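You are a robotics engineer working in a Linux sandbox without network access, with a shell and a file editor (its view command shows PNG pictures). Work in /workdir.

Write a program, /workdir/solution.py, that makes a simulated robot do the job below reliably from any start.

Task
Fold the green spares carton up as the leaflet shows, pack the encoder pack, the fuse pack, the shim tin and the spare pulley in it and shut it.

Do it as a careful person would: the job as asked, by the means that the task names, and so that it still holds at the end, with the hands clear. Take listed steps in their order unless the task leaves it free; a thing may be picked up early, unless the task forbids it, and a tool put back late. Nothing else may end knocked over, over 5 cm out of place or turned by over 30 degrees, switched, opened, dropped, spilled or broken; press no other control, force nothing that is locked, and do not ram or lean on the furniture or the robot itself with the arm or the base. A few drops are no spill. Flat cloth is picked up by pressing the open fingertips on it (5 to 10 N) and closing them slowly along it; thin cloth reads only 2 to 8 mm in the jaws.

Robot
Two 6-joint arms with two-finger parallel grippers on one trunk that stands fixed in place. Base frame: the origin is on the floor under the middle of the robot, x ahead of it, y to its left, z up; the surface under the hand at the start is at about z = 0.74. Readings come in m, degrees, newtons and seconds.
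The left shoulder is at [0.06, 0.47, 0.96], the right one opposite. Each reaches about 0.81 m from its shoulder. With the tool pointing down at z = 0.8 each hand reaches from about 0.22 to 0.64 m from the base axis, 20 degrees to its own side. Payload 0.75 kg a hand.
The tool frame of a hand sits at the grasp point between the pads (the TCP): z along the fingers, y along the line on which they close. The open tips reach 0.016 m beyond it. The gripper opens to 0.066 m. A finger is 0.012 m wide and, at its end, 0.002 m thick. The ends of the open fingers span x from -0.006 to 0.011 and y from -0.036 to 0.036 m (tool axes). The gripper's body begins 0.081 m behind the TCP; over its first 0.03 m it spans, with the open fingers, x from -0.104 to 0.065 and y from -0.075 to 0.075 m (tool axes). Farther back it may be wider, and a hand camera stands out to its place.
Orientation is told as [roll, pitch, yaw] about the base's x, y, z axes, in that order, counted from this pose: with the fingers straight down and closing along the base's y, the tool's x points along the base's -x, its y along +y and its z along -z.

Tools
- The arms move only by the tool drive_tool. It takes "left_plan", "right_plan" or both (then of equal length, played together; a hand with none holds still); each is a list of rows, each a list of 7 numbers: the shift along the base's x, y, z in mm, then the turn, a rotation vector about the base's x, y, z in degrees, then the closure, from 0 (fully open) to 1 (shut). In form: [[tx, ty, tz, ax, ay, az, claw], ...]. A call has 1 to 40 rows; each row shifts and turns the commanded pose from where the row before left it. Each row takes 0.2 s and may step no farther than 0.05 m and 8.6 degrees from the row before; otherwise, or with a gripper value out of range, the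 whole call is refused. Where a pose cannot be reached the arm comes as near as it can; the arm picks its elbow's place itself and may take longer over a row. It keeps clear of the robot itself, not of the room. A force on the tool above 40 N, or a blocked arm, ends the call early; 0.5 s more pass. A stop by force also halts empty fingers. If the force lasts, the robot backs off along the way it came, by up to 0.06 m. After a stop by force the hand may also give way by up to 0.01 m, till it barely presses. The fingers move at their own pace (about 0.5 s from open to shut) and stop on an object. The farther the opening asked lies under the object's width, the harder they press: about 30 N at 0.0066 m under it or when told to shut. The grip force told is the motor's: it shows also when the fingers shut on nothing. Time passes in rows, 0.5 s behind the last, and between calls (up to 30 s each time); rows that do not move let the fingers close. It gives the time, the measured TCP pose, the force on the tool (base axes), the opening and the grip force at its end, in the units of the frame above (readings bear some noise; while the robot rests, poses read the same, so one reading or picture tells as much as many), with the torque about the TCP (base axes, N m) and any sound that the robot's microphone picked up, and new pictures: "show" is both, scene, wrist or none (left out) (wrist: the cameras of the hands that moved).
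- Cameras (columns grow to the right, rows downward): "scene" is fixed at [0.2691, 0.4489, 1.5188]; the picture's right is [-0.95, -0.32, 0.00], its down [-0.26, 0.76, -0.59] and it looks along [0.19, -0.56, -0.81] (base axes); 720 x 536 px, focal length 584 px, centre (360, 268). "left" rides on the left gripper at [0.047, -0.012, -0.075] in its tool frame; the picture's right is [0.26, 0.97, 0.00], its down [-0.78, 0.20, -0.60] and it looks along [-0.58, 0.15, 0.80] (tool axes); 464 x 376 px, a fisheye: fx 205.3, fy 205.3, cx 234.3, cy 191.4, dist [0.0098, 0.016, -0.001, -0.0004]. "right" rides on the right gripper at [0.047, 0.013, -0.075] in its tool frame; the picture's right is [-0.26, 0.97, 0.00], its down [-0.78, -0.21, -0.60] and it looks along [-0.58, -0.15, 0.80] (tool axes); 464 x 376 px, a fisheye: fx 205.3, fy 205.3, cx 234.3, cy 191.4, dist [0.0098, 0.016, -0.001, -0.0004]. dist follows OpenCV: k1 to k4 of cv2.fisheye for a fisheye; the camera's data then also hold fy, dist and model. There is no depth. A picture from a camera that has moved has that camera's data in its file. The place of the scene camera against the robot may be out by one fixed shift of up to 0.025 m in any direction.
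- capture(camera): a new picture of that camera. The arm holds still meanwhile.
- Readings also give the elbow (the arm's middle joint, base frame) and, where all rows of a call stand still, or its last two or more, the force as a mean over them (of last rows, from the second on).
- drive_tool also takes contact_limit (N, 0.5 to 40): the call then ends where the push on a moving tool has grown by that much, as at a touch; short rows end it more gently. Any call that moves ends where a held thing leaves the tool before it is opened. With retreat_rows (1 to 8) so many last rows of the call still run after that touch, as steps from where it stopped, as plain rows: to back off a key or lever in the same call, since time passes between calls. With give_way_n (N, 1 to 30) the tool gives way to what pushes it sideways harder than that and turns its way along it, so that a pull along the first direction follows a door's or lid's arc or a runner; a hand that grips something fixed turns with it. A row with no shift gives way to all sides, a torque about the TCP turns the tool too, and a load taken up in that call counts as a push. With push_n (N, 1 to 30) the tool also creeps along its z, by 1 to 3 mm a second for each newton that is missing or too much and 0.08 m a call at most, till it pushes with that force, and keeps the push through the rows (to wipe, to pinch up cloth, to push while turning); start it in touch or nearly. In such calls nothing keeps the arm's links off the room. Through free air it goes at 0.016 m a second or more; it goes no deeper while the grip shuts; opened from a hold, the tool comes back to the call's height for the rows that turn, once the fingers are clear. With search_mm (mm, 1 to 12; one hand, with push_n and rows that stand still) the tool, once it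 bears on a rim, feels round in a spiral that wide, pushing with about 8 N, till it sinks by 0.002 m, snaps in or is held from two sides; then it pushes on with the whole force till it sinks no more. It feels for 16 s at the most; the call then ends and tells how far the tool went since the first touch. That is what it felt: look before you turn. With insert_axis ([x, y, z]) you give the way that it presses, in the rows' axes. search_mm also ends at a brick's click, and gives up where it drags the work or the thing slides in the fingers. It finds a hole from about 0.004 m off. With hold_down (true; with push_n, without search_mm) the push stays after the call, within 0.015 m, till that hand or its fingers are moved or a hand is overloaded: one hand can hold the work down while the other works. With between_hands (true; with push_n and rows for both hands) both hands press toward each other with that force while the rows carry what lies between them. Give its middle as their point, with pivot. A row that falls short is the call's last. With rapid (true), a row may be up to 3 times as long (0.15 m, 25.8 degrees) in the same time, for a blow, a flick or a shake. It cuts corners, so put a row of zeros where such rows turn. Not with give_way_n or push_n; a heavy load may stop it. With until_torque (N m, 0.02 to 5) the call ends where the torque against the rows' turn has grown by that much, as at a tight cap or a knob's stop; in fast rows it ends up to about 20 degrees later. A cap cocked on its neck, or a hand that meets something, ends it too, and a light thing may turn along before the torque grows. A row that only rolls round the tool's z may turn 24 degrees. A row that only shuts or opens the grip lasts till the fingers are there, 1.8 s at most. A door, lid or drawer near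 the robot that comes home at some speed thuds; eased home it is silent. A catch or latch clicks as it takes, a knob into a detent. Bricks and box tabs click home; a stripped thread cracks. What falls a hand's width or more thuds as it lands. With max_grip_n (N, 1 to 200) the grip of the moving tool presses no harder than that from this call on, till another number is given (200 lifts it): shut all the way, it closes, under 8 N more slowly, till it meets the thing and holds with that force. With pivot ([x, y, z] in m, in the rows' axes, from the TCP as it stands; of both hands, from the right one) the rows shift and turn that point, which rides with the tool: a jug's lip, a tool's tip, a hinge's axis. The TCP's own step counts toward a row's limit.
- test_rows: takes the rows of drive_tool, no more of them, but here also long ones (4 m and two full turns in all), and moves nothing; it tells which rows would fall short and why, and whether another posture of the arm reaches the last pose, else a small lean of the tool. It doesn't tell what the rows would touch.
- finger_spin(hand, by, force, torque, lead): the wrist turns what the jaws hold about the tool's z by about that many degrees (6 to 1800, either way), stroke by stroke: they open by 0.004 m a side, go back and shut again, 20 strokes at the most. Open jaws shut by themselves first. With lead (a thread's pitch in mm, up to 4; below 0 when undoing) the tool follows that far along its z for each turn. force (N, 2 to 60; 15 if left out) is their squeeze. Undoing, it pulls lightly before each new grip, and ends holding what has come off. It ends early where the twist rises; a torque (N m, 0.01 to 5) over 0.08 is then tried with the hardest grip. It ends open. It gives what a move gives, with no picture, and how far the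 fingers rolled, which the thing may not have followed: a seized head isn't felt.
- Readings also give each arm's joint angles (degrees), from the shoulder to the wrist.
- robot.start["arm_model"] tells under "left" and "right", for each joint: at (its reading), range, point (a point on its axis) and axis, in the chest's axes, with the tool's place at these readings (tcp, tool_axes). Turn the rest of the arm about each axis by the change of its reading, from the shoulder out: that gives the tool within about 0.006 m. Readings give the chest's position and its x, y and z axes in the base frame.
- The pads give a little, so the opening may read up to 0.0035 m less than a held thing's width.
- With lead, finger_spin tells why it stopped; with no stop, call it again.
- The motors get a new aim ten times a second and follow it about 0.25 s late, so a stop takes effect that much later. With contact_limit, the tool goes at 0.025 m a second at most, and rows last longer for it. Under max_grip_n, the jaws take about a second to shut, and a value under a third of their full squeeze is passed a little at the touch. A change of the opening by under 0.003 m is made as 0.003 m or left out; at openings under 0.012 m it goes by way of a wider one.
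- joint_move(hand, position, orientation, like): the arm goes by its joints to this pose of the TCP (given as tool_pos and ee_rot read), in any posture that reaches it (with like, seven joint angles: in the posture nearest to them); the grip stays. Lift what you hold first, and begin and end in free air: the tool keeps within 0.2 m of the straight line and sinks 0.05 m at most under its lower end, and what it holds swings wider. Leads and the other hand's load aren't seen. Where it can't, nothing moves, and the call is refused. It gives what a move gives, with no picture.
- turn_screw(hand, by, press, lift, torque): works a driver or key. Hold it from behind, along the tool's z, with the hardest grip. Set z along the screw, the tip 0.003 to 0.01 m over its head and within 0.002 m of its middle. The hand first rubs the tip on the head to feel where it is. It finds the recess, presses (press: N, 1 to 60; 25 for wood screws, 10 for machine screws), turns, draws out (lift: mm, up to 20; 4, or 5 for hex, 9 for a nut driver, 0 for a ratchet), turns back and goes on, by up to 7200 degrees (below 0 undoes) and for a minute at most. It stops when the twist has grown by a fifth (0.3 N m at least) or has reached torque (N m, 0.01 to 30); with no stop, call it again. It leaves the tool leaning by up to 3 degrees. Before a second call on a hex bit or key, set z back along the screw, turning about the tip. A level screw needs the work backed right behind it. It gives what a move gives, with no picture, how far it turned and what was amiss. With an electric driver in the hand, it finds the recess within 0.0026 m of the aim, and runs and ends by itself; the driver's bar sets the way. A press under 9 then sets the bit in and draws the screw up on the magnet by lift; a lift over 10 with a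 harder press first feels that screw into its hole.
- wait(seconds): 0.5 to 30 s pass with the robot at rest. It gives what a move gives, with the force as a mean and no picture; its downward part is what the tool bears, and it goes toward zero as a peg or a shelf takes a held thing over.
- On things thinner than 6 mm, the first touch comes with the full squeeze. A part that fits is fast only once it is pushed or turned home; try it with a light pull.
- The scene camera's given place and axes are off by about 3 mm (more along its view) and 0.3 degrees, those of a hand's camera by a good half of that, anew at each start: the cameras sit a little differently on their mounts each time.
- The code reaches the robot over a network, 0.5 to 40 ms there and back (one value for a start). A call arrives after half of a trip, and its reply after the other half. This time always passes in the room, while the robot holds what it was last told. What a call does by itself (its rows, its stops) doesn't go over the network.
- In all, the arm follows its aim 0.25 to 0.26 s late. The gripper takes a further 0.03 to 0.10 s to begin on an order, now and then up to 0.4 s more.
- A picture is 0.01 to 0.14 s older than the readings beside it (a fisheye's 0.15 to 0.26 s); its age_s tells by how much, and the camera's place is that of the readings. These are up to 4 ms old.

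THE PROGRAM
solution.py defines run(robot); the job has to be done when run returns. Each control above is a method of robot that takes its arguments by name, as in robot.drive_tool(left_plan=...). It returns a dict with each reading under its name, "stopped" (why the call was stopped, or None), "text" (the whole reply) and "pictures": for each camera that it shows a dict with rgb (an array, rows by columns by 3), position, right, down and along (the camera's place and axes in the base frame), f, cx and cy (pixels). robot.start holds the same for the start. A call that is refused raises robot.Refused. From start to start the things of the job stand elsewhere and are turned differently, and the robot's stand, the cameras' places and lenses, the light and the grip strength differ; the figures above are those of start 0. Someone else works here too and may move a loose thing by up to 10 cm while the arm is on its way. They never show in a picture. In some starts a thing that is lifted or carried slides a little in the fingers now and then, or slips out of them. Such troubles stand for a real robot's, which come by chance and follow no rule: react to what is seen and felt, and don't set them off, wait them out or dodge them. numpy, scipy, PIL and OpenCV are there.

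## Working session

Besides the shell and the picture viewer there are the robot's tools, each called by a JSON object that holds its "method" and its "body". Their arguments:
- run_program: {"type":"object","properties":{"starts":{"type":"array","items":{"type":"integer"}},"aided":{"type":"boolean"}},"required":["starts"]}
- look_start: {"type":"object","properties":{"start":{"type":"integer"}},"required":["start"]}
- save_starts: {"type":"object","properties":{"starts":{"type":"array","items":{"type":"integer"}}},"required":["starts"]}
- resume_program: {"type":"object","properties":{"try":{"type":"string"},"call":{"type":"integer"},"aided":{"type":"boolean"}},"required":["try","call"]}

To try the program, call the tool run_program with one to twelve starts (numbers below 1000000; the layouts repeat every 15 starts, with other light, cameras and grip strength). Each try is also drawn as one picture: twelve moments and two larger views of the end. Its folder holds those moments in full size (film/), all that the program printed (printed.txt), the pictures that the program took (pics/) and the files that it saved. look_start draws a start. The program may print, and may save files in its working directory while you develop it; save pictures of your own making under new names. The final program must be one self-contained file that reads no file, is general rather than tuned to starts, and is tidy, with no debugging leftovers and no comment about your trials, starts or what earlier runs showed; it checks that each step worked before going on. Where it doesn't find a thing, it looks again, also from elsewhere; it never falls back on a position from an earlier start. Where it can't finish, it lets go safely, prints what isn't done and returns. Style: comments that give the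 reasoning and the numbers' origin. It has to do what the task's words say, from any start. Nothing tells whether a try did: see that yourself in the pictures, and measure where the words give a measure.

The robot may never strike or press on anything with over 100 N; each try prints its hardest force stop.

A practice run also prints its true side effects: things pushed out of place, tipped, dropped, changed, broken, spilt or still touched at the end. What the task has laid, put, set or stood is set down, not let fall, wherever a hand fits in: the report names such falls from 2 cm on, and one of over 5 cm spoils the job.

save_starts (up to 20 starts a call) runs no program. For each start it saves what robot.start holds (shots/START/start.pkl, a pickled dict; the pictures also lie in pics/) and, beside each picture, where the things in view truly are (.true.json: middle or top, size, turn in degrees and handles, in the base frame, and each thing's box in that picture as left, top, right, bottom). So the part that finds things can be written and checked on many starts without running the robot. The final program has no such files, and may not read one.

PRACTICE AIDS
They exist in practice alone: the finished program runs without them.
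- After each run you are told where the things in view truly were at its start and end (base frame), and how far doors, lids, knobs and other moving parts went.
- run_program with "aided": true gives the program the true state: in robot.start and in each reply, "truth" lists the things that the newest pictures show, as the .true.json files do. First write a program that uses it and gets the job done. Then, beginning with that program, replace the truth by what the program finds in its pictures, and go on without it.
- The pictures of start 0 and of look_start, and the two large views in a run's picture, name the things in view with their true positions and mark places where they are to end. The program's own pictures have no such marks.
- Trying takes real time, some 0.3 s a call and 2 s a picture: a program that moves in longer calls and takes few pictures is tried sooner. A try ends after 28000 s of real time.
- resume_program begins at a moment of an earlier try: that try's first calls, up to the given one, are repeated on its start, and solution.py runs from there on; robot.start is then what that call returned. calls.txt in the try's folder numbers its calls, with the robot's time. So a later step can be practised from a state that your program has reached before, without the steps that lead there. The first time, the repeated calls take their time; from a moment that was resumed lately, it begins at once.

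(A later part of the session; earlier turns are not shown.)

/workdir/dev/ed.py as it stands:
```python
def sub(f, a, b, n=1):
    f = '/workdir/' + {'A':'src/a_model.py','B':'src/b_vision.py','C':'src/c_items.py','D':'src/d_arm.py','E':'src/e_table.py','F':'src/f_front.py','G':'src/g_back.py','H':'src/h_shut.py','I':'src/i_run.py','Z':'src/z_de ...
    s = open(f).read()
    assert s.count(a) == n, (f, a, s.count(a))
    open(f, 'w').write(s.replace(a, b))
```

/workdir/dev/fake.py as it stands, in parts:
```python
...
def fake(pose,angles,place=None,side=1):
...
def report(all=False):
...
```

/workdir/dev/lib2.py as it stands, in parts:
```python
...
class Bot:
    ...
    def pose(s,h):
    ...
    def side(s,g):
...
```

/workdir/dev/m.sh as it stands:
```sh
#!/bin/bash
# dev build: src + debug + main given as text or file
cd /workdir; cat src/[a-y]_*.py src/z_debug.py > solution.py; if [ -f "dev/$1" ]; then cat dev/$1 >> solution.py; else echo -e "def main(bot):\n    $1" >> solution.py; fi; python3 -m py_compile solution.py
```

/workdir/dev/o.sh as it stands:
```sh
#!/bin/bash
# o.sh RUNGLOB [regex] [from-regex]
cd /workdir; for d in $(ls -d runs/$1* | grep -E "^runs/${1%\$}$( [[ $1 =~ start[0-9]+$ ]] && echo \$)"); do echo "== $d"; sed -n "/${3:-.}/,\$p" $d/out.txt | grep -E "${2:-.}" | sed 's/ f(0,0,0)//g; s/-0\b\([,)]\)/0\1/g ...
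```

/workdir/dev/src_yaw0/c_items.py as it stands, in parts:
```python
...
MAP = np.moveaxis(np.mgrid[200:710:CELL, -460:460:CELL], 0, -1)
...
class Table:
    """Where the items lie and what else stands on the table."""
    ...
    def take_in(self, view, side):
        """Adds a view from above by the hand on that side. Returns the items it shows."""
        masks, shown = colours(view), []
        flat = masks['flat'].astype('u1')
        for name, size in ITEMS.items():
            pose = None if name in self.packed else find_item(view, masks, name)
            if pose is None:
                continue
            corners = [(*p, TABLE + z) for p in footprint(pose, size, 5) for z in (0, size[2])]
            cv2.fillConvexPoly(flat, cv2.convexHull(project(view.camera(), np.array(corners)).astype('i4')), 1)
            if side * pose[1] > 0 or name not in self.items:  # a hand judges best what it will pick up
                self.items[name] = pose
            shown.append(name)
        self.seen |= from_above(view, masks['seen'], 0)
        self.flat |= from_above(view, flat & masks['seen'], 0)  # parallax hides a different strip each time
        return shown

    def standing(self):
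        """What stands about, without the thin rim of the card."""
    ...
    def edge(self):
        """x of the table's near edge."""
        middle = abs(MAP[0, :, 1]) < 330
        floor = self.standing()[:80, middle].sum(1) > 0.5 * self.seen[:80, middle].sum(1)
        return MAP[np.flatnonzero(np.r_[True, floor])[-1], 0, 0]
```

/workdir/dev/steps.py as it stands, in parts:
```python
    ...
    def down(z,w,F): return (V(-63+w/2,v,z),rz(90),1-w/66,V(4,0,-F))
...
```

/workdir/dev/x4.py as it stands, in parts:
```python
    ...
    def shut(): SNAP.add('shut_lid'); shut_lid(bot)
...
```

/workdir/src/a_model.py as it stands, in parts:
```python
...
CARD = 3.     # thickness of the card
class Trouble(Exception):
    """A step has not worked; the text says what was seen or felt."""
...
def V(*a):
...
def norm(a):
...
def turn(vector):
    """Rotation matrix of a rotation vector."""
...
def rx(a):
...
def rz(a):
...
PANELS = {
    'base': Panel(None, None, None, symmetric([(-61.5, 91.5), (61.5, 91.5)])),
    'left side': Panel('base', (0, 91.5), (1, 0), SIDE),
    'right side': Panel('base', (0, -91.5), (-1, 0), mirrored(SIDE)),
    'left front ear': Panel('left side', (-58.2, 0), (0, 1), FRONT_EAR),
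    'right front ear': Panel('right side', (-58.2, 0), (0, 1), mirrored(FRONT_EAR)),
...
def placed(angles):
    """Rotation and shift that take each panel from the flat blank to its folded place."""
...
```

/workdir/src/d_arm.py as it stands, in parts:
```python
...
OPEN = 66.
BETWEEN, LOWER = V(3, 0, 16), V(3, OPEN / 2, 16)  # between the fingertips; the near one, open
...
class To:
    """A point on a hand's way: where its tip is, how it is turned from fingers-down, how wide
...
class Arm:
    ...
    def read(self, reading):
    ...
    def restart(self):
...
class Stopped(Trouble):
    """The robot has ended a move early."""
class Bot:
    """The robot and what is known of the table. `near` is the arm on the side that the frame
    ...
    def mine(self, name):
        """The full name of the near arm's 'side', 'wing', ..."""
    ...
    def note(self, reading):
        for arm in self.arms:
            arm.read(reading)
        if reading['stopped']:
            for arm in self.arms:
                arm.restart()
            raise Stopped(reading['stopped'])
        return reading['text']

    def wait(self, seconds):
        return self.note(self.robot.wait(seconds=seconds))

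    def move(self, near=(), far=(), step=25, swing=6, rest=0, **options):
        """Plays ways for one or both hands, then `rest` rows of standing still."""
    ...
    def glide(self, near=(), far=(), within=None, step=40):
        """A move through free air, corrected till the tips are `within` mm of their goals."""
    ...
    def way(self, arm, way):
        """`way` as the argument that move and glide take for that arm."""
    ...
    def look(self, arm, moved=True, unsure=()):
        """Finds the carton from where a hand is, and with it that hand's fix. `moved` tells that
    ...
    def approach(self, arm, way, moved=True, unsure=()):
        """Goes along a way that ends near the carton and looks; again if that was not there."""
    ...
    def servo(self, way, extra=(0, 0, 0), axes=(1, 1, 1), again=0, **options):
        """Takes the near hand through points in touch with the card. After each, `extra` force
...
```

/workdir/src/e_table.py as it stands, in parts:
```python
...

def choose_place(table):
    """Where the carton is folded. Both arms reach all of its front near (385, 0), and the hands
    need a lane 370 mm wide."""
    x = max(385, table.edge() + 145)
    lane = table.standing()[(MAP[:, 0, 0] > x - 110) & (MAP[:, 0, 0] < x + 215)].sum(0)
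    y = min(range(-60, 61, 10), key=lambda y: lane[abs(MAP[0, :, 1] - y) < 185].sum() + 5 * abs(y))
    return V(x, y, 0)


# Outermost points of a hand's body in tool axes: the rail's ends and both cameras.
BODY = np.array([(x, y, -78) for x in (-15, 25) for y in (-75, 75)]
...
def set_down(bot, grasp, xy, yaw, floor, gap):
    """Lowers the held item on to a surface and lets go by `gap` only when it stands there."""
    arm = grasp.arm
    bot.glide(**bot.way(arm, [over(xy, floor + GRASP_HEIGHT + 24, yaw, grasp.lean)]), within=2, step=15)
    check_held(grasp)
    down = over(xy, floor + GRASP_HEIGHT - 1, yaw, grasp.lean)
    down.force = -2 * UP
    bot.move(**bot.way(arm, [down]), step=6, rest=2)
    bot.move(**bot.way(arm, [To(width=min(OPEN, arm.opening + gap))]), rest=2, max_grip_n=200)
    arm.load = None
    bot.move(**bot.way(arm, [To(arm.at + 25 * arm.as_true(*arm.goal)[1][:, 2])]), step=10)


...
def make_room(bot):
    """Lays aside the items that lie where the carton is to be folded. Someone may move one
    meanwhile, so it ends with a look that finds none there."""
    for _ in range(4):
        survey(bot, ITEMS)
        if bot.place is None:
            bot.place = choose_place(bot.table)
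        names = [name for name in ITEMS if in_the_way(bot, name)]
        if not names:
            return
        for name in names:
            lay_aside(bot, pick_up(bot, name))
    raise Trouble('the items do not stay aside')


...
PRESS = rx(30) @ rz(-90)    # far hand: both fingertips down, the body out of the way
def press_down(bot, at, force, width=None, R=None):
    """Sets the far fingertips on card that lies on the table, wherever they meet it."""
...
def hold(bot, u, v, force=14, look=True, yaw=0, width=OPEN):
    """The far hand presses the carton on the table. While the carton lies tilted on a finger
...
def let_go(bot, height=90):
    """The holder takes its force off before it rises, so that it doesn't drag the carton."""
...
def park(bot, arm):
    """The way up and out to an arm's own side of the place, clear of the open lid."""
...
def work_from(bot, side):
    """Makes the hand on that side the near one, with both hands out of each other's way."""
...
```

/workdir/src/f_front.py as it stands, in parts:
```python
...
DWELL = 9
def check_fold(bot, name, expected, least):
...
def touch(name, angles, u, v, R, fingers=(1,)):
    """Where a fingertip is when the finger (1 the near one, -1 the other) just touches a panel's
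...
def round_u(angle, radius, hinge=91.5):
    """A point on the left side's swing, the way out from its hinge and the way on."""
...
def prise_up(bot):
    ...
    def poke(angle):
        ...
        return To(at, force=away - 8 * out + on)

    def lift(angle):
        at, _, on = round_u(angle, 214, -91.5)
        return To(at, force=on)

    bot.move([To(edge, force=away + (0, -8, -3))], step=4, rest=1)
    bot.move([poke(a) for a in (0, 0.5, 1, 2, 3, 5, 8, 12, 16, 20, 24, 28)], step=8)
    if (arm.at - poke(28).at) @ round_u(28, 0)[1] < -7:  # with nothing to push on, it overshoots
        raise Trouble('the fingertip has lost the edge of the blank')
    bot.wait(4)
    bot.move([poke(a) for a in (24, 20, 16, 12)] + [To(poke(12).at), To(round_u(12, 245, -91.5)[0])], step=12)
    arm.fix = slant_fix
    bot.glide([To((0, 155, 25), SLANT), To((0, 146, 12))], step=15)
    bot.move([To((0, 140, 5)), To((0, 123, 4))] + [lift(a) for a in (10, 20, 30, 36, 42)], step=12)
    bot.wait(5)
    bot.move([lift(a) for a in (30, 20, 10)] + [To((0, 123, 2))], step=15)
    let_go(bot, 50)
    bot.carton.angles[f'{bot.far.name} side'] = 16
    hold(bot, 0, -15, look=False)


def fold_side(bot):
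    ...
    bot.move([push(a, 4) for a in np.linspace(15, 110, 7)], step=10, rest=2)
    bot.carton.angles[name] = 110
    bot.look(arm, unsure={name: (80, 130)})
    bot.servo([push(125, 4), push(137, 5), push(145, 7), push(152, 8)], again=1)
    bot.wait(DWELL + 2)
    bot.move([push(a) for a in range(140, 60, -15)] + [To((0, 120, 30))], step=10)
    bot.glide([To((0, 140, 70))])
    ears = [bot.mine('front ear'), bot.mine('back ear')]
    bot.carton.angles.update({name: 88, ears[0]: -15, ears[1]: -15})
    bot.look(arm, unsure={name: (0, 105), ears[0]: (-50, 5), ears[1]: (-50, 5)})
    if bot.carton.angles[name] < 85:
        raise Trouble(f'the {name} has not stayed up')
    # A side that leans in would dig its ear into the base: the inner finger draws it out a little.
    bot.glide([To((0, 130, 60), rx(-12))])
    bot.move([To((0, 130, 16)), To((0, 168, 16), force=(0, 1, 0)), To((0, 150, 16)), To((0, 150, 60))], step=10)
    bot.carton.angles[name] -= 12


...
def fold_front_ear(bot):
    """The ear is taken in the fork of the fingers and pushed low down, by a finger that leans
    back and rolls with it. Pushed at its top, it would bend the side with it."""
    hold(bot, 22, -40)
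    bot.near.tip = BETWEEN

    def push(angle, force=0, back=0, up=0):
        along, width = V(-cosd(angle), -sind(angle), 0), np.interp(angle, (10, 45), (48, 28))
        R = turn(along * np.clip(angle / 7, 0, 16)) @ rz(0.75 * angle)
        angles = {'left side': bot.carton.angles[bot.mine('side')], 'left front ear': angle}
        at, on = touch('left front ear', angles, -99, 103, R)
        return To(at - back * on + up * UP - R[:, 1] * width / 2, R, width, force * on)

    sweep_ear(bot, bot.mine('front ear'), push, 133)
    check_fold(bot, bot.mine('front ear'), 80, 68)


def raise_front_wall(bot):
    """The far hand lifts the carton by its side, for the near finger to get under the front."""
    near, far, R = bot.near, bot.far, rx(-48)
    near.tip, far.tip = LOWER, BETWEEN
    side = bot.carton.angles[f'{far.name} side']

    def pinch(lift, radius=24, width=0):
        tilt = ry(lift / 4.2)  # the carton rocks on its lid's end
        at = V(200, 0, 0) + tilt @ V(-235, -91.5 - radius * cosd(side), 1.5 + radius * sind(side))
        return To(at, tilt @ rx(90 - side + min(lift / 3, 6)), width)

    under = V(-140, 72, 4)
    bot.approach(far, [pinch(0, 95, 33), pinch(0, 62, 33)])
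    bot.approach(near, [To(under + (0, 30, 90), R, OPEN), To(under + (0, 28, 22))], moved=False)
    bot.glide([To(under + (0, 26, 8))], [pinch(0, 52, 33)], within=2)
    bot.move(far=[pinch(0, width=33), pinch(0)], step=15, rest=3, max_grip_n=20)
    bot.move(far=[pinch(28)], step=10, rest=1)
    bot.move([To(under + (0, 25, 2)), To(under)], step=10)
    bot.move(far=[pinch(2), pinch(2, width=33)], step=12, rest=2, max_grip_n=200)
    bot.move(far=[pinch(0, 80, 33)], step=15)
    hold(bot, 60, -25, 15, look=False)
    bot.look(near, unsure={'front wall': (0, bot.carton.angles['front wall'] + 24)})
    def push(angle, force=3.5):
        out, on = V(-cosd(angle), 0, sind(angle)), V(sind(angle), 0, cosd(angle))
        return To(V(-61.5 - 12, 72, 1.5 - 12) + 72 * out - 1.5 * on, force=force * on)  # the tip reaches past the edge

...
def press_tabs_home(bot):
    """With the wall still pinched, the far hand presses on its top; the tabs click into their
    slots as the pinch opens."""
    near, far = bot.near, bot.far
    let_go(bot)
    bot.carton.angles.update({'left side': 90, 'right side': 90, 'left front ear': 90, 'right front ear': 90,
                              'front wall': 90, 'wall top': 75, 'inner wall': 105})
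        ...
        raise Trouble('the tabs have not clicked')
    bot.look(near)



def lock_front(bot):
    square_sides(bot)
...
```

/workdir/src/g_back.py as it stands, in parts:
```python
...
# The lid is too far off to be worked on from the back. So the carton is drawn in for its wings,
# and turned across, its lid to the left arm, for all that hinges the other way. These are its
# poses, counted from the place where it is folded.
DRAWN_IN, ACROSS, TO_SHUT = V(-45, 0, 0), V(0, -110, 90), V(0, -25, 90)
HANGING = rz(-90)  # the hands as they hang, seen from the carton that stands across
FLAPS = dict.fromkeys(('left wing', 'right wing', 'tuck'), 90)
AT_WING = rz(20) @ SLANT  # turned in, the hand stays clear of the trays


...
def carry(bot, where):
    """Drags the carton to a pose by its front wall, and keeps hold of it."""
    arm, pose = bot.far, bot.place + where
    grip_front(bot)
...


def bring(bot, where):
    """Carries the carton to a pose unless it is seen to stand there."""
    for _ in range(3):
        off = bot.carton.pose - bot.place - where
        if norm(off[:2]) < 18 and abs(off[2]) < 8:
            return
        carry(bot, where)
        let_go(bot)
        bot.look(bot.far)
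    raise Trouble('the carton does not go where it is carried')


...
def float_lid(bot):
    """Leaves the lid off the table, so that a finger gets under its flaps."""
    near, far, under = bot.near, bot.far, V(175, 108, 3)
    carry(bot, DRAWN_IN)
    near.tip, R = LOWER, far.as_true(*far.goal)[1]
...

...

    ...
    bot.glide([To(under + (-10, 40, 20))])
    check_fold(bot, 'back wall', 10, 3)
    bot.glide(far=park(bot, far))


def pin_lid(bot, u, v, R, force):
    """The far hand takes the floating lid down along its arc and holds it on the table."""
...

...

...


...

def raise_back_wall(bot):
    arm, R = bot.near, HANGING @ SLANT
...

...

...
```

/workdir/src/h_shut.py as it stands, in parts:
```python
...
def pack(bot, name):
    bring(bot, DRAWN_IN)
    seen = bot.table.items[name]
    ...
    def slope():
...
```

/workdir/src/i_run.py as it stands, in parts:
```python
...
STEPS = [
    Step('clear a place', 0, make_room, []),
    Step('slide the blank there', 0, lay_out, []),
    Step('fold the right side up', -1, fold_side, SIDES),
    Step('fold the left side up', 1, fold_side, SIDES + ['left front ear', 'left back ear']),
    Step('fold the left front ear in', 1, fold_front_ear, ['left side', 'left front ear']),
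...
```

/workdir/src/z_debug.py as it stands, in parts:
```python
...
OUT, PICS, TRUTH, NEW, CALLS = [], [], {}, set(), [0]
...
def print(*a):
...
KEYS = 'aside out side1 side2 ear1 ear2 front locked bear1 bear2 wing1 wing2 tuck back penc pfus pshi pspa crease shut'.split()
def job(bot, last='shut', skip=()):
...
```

View /tmp/m.png

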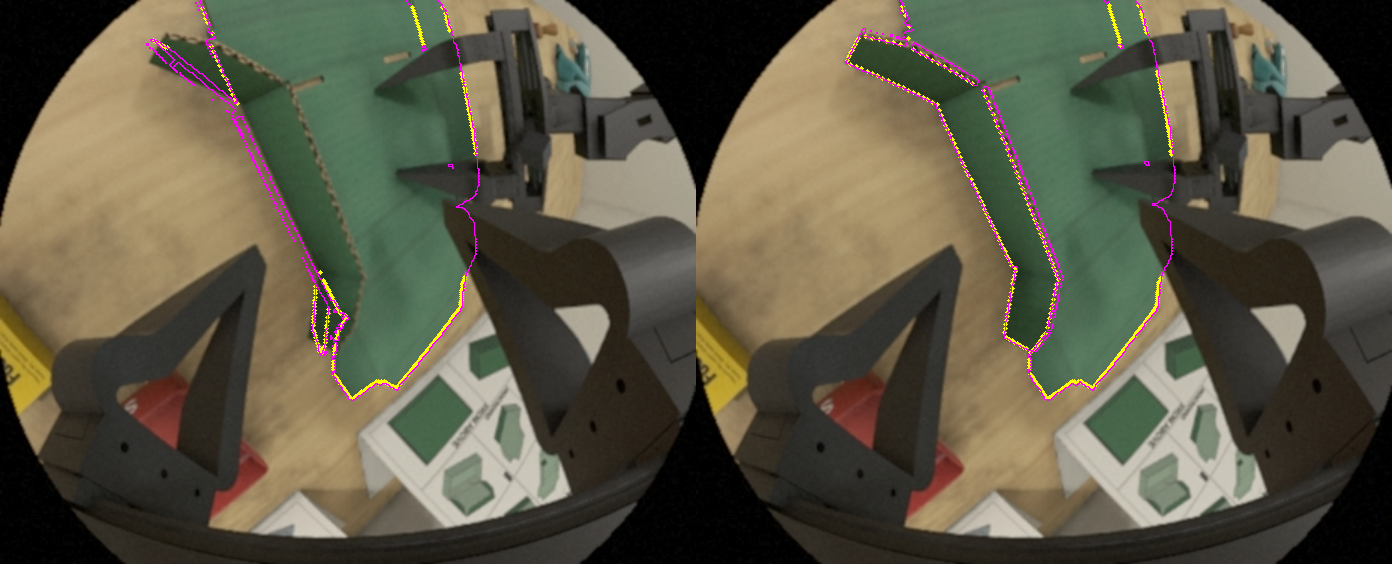

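```bash
cd /workdir; cat > /tmp/e.py <<'E'
exec(open('/workdir/dev/ed.py').read())
# falling short counts as a stop
sub('D', """        if reading['stopped']:
            for arm in self.arms:
                arm.restart()
            raise Stopped(reading['stopped'])
""", """        if reading['stopped']:
            for arm in self.arms:
                arm.restart()
            raise Stopped(reading['stopped'])
        for arm in self.arms:
            if f'{arm.name} hand out of reach' in reading['text']:
                arm.restart()
                raise Trouble(f'the {arm.name} hand has not got where it was sent')
""")
sub('C', "if side * pose[1] > 0 or name not in self.items:  # a hand judges best what it will pick up",
 "moved = name not in self.items or norm(pose[:2] - self.items[name][:2]) > 30\n            if moved or side * pose[1] > 0:  # a hand judges best what it will pick up")
sub('C', """        return MAP[np.flatnonzero(np.r_[True, floor])[-1], 0, 0]
""", """        return MAP[np.flatnonzero(np.r_[True, floor])[-1], 0, 0]

    def station(self, pose, near, far, right, left):
        \"\"\"The pose nearest to the given one that has so much free table on each side.\"\"\"
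        x, xs, ys = max(pose[0], self.edge() + near), MAP[:, 0, 0], MAP[0, :, 1]
        lane = self.standing()[(xs > x - near + 20) & (xs < x + far)].sum(0)
        y = min(pose[1] + np.arange(-60, 61, 5),
                key=lambda y: lane[(ys > y - right) & (ys < y + left)].sum() + 5 * abs(y - pose[1]))
        return V(x, y, pose[2])
""")
s=open('/workdir/src/e_table.py').read()
a=s.index('def choose_place'); b=s.index('# Outermost points')
s=s[:a]+'''# Where the carton is folded (x, y, yaw), and the room that it and the hands need there: toward the
# robot, away from it, to the right and to the left. Both arms reach all of its front there.
TO_FOLD = (395, 0, 0), 145, 215, 185, 185


'''+s[b:]
open('/workdir/src/e_table.py','w').write(s)
sub('E', "choose_place(bot.table)", "bot.table.station(*TO_FOLD)")
sub('E', """    bot.move(**bot.way(arm, [down]), step=6, rest=2)
""", """    bot.move(**bot.way(arm, [down]), step=6, rest=2)
    if arm.at[2] > down.at[2] + 10:
        raise Trouble(f'the {grasp.name} does not get down')
""")
# front half
sub('F', "bot.carton.angles.update({name: 88, ears[0]: -15, ears[1]: -15})\n    bot.look(arm, unsure={name: (0, 105), ears[0]: (-50, 5), ears[1]: (-50, 5)})",
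 "bot.carton.angles.update({name: 95, ears[0]: -42, ears[1]: -42})  # the base has bent the ears out\n    bot.look(arm, unsure={name: (0, 105), ears[0]: (-55, 5), ears[1]: (-55, 5)})")
sub('F', "rz(0.75 * angle)", "rz(min(0.75 * angle, 88))")
sub('F', """    if (arm.at - poke(28).at) @ round_u(28, 0)[1] < -7:  # with nothing to push on, it overshoots
        raise Trouble('the fingertip has lost the edge of the blank')
""", "")
sub('F', "[To((0, 140, 5)), To((0, 123, 4))]", "[To((0, 141, 2)), To((0, 123, 2))]")
sub('F', "near, far, R = bot.near, bot.far, rx(-48)", "near, far, R = bot.near, bot.far, rx(-48)\n    aside = rz(-18) @ R  # keeps the camera off the robot's platform")
sub('F', "[To(under + (0, 30, 90), R, OPEN), To(under + (0, 28, 22))]", "[To(under + (0, 30, 90), aside, OPEN), To(under + (0, 28, 22))]")
sub('F', "72 * out - 1.5 * on, force=force * on)  # the tip reaches past the edge", "72 * out - 1.5 * on, rz(min(0, (angle - 60) * 0.4)) @ R, force=force * on)")
sub('F', "    bot.look(near)\n\n\n\n", "    bot.look(near)\n\n\n")
# back half
sub('G', """# and turned across, its lid to the left arm, for all that hinges the other way. These are its
# poses, counted from the place where it is folded.
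DRAWN_IN, ACROSS, TO_SHUT = V(-45, 0, 0), V(0, -110, 90), V(0, -25, 90)
""", """# and turned across, its lid to the left arm, for all that hinges the other way. These are its
# poses and the room needed there, as in TO_FOLD. A slanted finger clears a tray 80 mm from its tip.
FOR_WING = {1: ((345, 0, 0), 80, 190, 130, 205), -1: ((345, 0, 0), 80, 190, 205, 130)}
ACROSS = (385, -110, 90), 105, 105, 80, 320
TO_PACK = (345, 0, 0), 80, 100, 130, 130
TO_SHUT = (385, -25, 90), 105, 105, 120, 200
""")
sub('G', "arm, pose = bot.far, bot.place + where", "arm, pose = bot.far, bot.table.station(*where)")
sub('G', """        off = bot.carton.pose - bot.place - where
        if norm(off[:2]) < 18 and abs(off[2]) < 8:
            return
        carry(bot, where)
        let_go(bot)
        bot.look(bot.far)
""", """        off = bot.carton.pose - bot.table.station(*where)
        if norm(off[:2]) < 15 and abs(off[2]) < 7:
            return
        carry(bot, where)
        let_go(bot)
        bot.look(bot.far)
        bot.glide(far=park(bot, bot.far))
""")
sub('G', "carry(bot, DRAWN_IN)", "carry(bot, FOR_WING[bot.side])")
sub('H', "bring(bot, DRAWN_IN)", "bring(bot, TO_PACK)")
s=open('/workdir/src/g_back.py').read()
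a=s.index('def pin_lid'); b=s.index('def raise_back_wall')
s=s[:a]+'''def lower_lid(bot, spot, R, slope):
    """The far hand takes the floating lid down along its arc to a known slope."""
    arm, width = bot.far, 50
    arm.tip, lead = BETWEEN, abs(R[0, 1]) * width / 2  # the finger that meets the lid first

    def on_lid(angle, up=0):
        Q, t = placed({'back wall': angle})['lid']
        return To(Q @ V(spot[0] + lead, spot[1], CARD) + t + (-lead, 0, up), R, width)

    start = max(slope, bot.carton.angles['back wall'])
    bot.approach(arm, [on_lid(start, 80), on_lid(start, 25)], moved=False)
    bot.move(far=[on_lid(a) for a in np.linspace(start, slope, 3)], step=10)


# A flap of the lid: where the near finger lies under it (u, v), that hand's attitude and opening,
# the force that bends it there and how far; and where, how and how hard the far hand pins the lid.
Flap = namedtuple('Flap', 'name spot R width force top pin pin_R pin_force')
WING_FOLD = Flap('left wing', (162, 111), AT_WING, OPEN, 7, 162, (140, -15), PRESS, 14)
TUCK_FOLD = Flap('tuck', (244, 0), HANGING @ rx(-42), 40, 9, 112, (170, 0), HANGING @ PRESS, 20)


def fold_flap(bot, flap):
    """The near finger goes under a flap while the lid floats, and folds it once the lid is pinned."""
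    out, axis = flap.R[:, 2] * [1, 1, 0] / norm(flap.R[:2, 2]), V(*PANELS[flap.name].axis, 0)
    bot.near.tip = BETWEEN + (0, flap.width / 2, 0)

    def outside(by, z):
        return To(V(*flap.spot, z) + by * out, flap.R, flap.width)

    def push(angle, share=1):
        at, on = touch(flap.name, {flap.name: angle}, *flap.spot, flap.R)
        return To(V(*at[:2], max(at[2], 2)), force=share * flap.force * on)

    bot.approach(bot.near, [outside(52, 85), outside(48, 22)])
    lower_lid(bot, flap.pin, flap.pin_R, np.degrees(17 / (flap.spot[0] - 61.5)))  # 17 mm under the flap
    bot.glide([outside(26, 9)], within=2)
    bot.move([outside(16, 4), outside(0, 2)], step=8)
    press_down(bot, (*flap.pin, CARD), flap.pin_force)
    bot.move([push(a) for a in (15, 30, 45, 60)], step=10)
    angles, extra = [60, *range(75, flap.top - 5, 18), flap.top, flap.top], np.zeros(3)
    for before, angle in zip(angles, angles[1:]):  # unturned, the extra force would pull the tip off the edge
        extra = bot.servo([push(angle)], turn(axis * (angle - before)) @ extra)
    bot.wait(DWELL)
    bot.move([push(a, 0) for a in np.linspace(flap.top - 12, flap.top / 2, 6)], step=10)
    bot.glide([To(push(flap.top / 2).at + 110 * flap.R[:, 2] * [0.4, 0.4, 1])], step=20)
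    bot.holder, here = None, bot.far.at
    bot.move(far=[To(here), To(here + (-1, 0, 15)), To(here + (-6, 0, 45))], step=6)
    bot.glide(far=park(bot, bot.far))


def fold_wing(bot):
    """It is left leaning in by some 6 degrees, and will go inside the wall by itself."""
    if bot.carton.angles['back wall'] < 6:
        float_lid(bot)
    bring(bot, FOR_WING[bot.side])
    fold_flap(bot, WING_FOLD)
    bot.glide([To((135, 75, 90), rz(10) @ rx(-18))])
    check_fold(bot, bot.mine('wing'), 97, 90)


def fold_tuck(bot):
    """It is left some 20 degrees short of square: its spring against the front wall is what
    keeps the lid shut."""
    bring(bot, ACROSS)
    fold_flap(bot, TUCK_FOLD)
    bot.glide([To((255, 0, 90), HANGING @ rx(-15), OPEN)])
    check_fold(bot, 'tuck', 68, 55)


'''+s[b:]
s=s.replace("check_fold(bot, 'back wall', 10, 3)","check_fold(bot, 'back wall', 12, 6)")
open('/workdir/src/g_back.py','w').write(s)
E
python3 /tmp/e.py; cat > /tmp/t.py <<'E'
import builtins
exec(open('/workdir/dev/fake.py').read()); print=builtins.print
def snap(*a): pass
def st(self,pose,n,f,r,l): return V(pose[0],pose[1]+SH*(r>200 or pose[1]<-100),pose[2])
Table.station=st
for x,y,SH in ((375,0,0),(411,30,35)):
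  b=fake((x,y,0),{}); b.place=V(x,y,0); print('=====',x,y)
  for k,s in zip(KEYS,STEPS):
    if k in ('aside','out') or k[0]=='p': continue
    if k=='crease': b.table.packed={1:1}; carry(b,TO_PACK)
    try: work_from(b,s.side); s.do(b)
    except Trouble as e: print('FAIL',e)
    OUT[:]=[l for l in OUT if 'JOINT' in l or 'hands' in l or 'table' in l or 'platf' in l]
    if OUT: print('--',k); report()
E
python3 /tmp/t.py | cut -c1-130
```

```text
===== 375 0
-- ear1
[0] sweep_ear:1417 L(-20,59,20) f(1,1,-0) w28/0 R(22,-40,3) f(-1,-1,-14) w66/0 click !!NEAR {'hands': 6}
-- ear2
[0] sweep_ear:1417 R(-20,59,20) f(1,1,-0) w28/0 L(22,-40,3) f(-1,-1,-14) w66/0 click !!NEAR {'hands': 6}
===== 411 30
-- ear1
[0] sweep_ear:1417 L(-20,59,20) f(1,1,-0) w28/0 R(22,-40,3) f(-1,-1,-14) w66/0 click !!NEAR {'hands': 6}
-- ear2
[0] sweep_ear:1417 R(-20,59,20) f(1,1,-0) w28/0 L(22,-40,3) f(-1,-1,-14) w66/0 click !!NEAR {'hands': 6}
```

```bash
cd /workdir; python3 - <<'E'
exec(open('/workdir/dev/ed.py').read())
sub('F', "min(0.75 * angle, 88)", "min(0.75 * angle, 92)")
sub('F', "hold(bot, 22, -40)", "hold(bot, 24, -44)")
E
cat > dev/x5.py <<'E'
_mv = Bot.move
def _mv2(s, near=(), far=(), step=25, swing=6, rest=0, **o):
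    if len(near) == 12:
        snap(s, 'near', 'touch')
        for part in (near[:4], near[4:6], near[6:7], near[7:8], near[8:]):
            _mv(s, part, far, step, swing, rest, **o); snap(s, 'near', 'poke')
        return ''
    return _mv(s, near, far, step, swing, rest, **o)
Bot.move = _mv2
def main(bot): job(bot, 'side1')
E
dev/m.sh x5.py
```

```text
(no output)
```

{"method": "resume_program", "body": {"try": "062_start12", "call": 68, "aided": true}}

```text
start 12: the program ran to its end; ended at 188 s after 54 calls; force stops 0; side effects: kit box is still touched; picture: runs/063_start12/film.png
truly, at the start (base frame, m): green spares carton middle [0.402, 0.104, 0.741], turned -69.0 degrees; encoder pack middle [0.38, 0.312, 0.749], turned -115.0 degrees; green spares carton inside top [0.404, 0.105, 0.743], turned -69.0 degrees; fuse pack middle [0.536, -0.042, 0.749], turned -166.0 degrees; shim tin middle [0.34, -0.104, 0.749], turned 12.0 degrees; spare pulley middle [0.304, 0.338, 0.748], turned -174.0 degrees; green spares carton right front ear middle [0.363, -0.032, 0.741], turned to -0.0 degrees (shut 90.0, open 0.0); green spares carton inner wall middle [0.279, 0.057, 0.741], turned to -0.0 degrees (shut 90.0, open 0.0); green spares carton wall top middle [0.302, 0.066, 0.741], turned to -0.0 degrees (shut 90.0, open 0.0); green spares carton front wall middle [0.325, 0.074, 0.741], turned to -0.0 degrees (shut 90.0, open 0.0); green spares carton right side middle [0.443, -0.001, 0.741], turned to 0.0 degrees (shut 90.0, open 0.0); green spares carton left front ear middle [0.282, 0.179, 0.741], turned to -0.0 degrees (shut 90.0, open 0.0); green spares carton left side middle [0.362, 0.21, 0.741], turned to 0.0 degrees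 (shut 90.0, open 0.0); green spares carton left back ear middle [0.439, 0.239, 0.741], turned to 0.0 degrees (shut 90.0, open 0.0); green spares carton right back ear middle [0.52, 0.029, 0.741], turned to 0.0 degrees (shut 90.0, open 0.0); green spares carton back wall middle [0.48, 0.134, 0.741], turned to -0.0 degrees (shut 90.0, open 0.0)
truly, at the end (base frame, m): green spares carton middle [0.4, 0.025, 0.741], turned -89.0 degrees; encoder pack middle [0.38, 0.312, 0.749], turned -115.0 degrees; green spares carton inside top [0.402, 0.025, 0.743], turned -89.0 degrees; fuse pack middle [0.444, -0.222, 0.749], turned 178.0 degrees; shim tin middle [0.339, -0.221, 0.749], turned 12.0 degrees; spare pulley middle [0.304, 0.338, 0.748], turned -174.0 degrees; green spares carton right side middle [0.402, -0.069, 0.763], turned to 81.6 degrees (shut 90.0, open 0.0); green spares carton back wall middle [0.483, 0.027, 0.741], turned to 0.0 degrees (shut 90.0, open 0.0); green spares carton front wall middle [0.317, 0.023, 0.742], turned to 0.5 degrees (shut 90.0, open 0.0); green spares carton right back ear middle [0.479, -0.083, 0.76], turned to -41.0 degrees (shut 90.0, open 0.0); green spares carton left side middle [0.397, 0.138, 0.747], turned to 15.1 degrees (shut 90.0, open 0.0); green spares carton right front ear middle [0.323, -0.087, 0.76], turned to -36.2 degrees (shut 90.0, open 0.0); green spares carton wall top middle [0.292, 0.023, 0.742], turned to -0.0 degrees (shut 90.0, open 0.0); green spares carton left back ear middle [0.48, 0.139, 0.747], turned to 0.1 degrees (shut 90.0, open 0.0); green spares carton left front ear middle [0.312, 0.135, 0.747], turned to 0.2 degrees (shut 90.0, open 0.0); green spares carton inner wall middle [0.268,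 0.022, 0.742], turned to -0.0 degrees (shut 90.0, open 0.0)
truly, parts that move: green spares carton right front ear turns from 90 (shut) to 0 (open) degrees: -0 at the start, -78.2 to -0 on the way, -36.2 at the end; green spares carton inner wall turns from 90 (shut) to 0 (open) degrees: -0 at the start, -0 to -0 on the way, -0 at the end; green spares carton wall top turns from 90 (shut) to 0 (open) degrees: -0 at the start, -0 to -0 on the way, -0 at the end; green spares carton front wall turns from 90 (shut) to 0 (open) degrees: -0 at the start, -0 to 1.8 on the way, 0.5 at the end; green spares carton right side turns from 90 (shut) to 0 (open) degrees: 0 at the start, 0 to 160.5 on the way, 81.6 at the end; green spares carton left front ear turns from 90 (shut) to 0 (open) degrees: -0 at the start, -0 to 0.2 on the way, 0.2 at the end; green spares carton left side turns from 90 (shut) to 0 (open) degrees: 0 at the start, 0 to 39.8 on the way, 15.1 at the end; green spares carton left back ear turns from 90 (shut) to 0 (open) degrees: 0 at the start, 0 to 0.1 on the way, 0.1 at the end
```

```bash
cd /workdir; W=150 dev/o.sh 063 "." "prise_up" | sed -n '5,24p'
```

```text
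[116] _mv2:2126 R(1,144,7) e(0.5,0.3,-0.1) F(-8,7,3) w66/0 
[117] _mv2:2126 R(1,142,2) e(1.0,3.8,3.0) f(0,0,-1) F(-11,11,10) w66/0 
[119] _mv2:2126 R(1,134,2) e(1.4,-1.4,2.2) f(1,-9,-3) F(-3,13,8) w66/0 
   >> #3 touch true (408,30,1) est None  
[120] _mv2:2124 R(4,132,11) e(3.6,-3.4,1.1) f(1,-9,1) F(9,1,-6) w66/0 
   >> #4 poke true (409,32,1) est None tilt 2 
[121] _mv2:2124 R(3,131,22) e(3.0,-3.5,0.7) f(1,-9,0) F(2,6,-5) w66/0 
   >> #5 poke true (409,33,1) est None tilt 5 ls=5
[122] _mv2:2124 R(2,129,35) e(2.2,-3.7,2.3) f(1,-9,0) F(2,6,-6) w66/1 
   >> #6 poke true (408,33,1) est None tilt 8 ls=8
[123] _mv2:2124 R(2,126,51) e(1.9,-3.9,2.3) f(1,-9,-1) F(2,7,-4) w66/0 
   >> #7 poke true (408,35,1) est None tilt 12 ls=12 rs=3 bw=3
[125] _mv2:2124 R(1,106,106) e(1.1,-2.3,-1.8) f(1,-8,-3) F(-3,12,0) w66/0 
   >> #8 poke true (408,42,1) est None tilt 26 ls=26 rs=4 bw=7
[133] _mv2:2126 R(-2,147,52) e(-1.9,-0.7,-0.5) F(9,-9,-3) w66/0 
[135] _mv2:2126 R(0,147,10) e(-0.2,0.5,-1.6) F(-5,3,4) w66/0 
[140] _mv2:2126 R(0,70,143) e(-0.3,2.0,-1.2) f(0,-1,1) F(0,0,-7) w66/0 
[148] _mv2:2126 R(-1,123,1) e(-1.3,0.2,-0.7) F(-4,3,7) w66/0 
[150] _mv2:2126 L(-2,-111,12) e(-1.7,-0.9,-2.9) F(5,4,-6) w66/0 
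[151] _mv2:2126 L(0,-121,47) e(0.4,-1.1,-3.1) F(5,5,-6) w66/0 
```

```bash
cd /workdir; grep -c "def station" src/c_items.py; dev/m.sh "job(bot)"
```

```text
1
```

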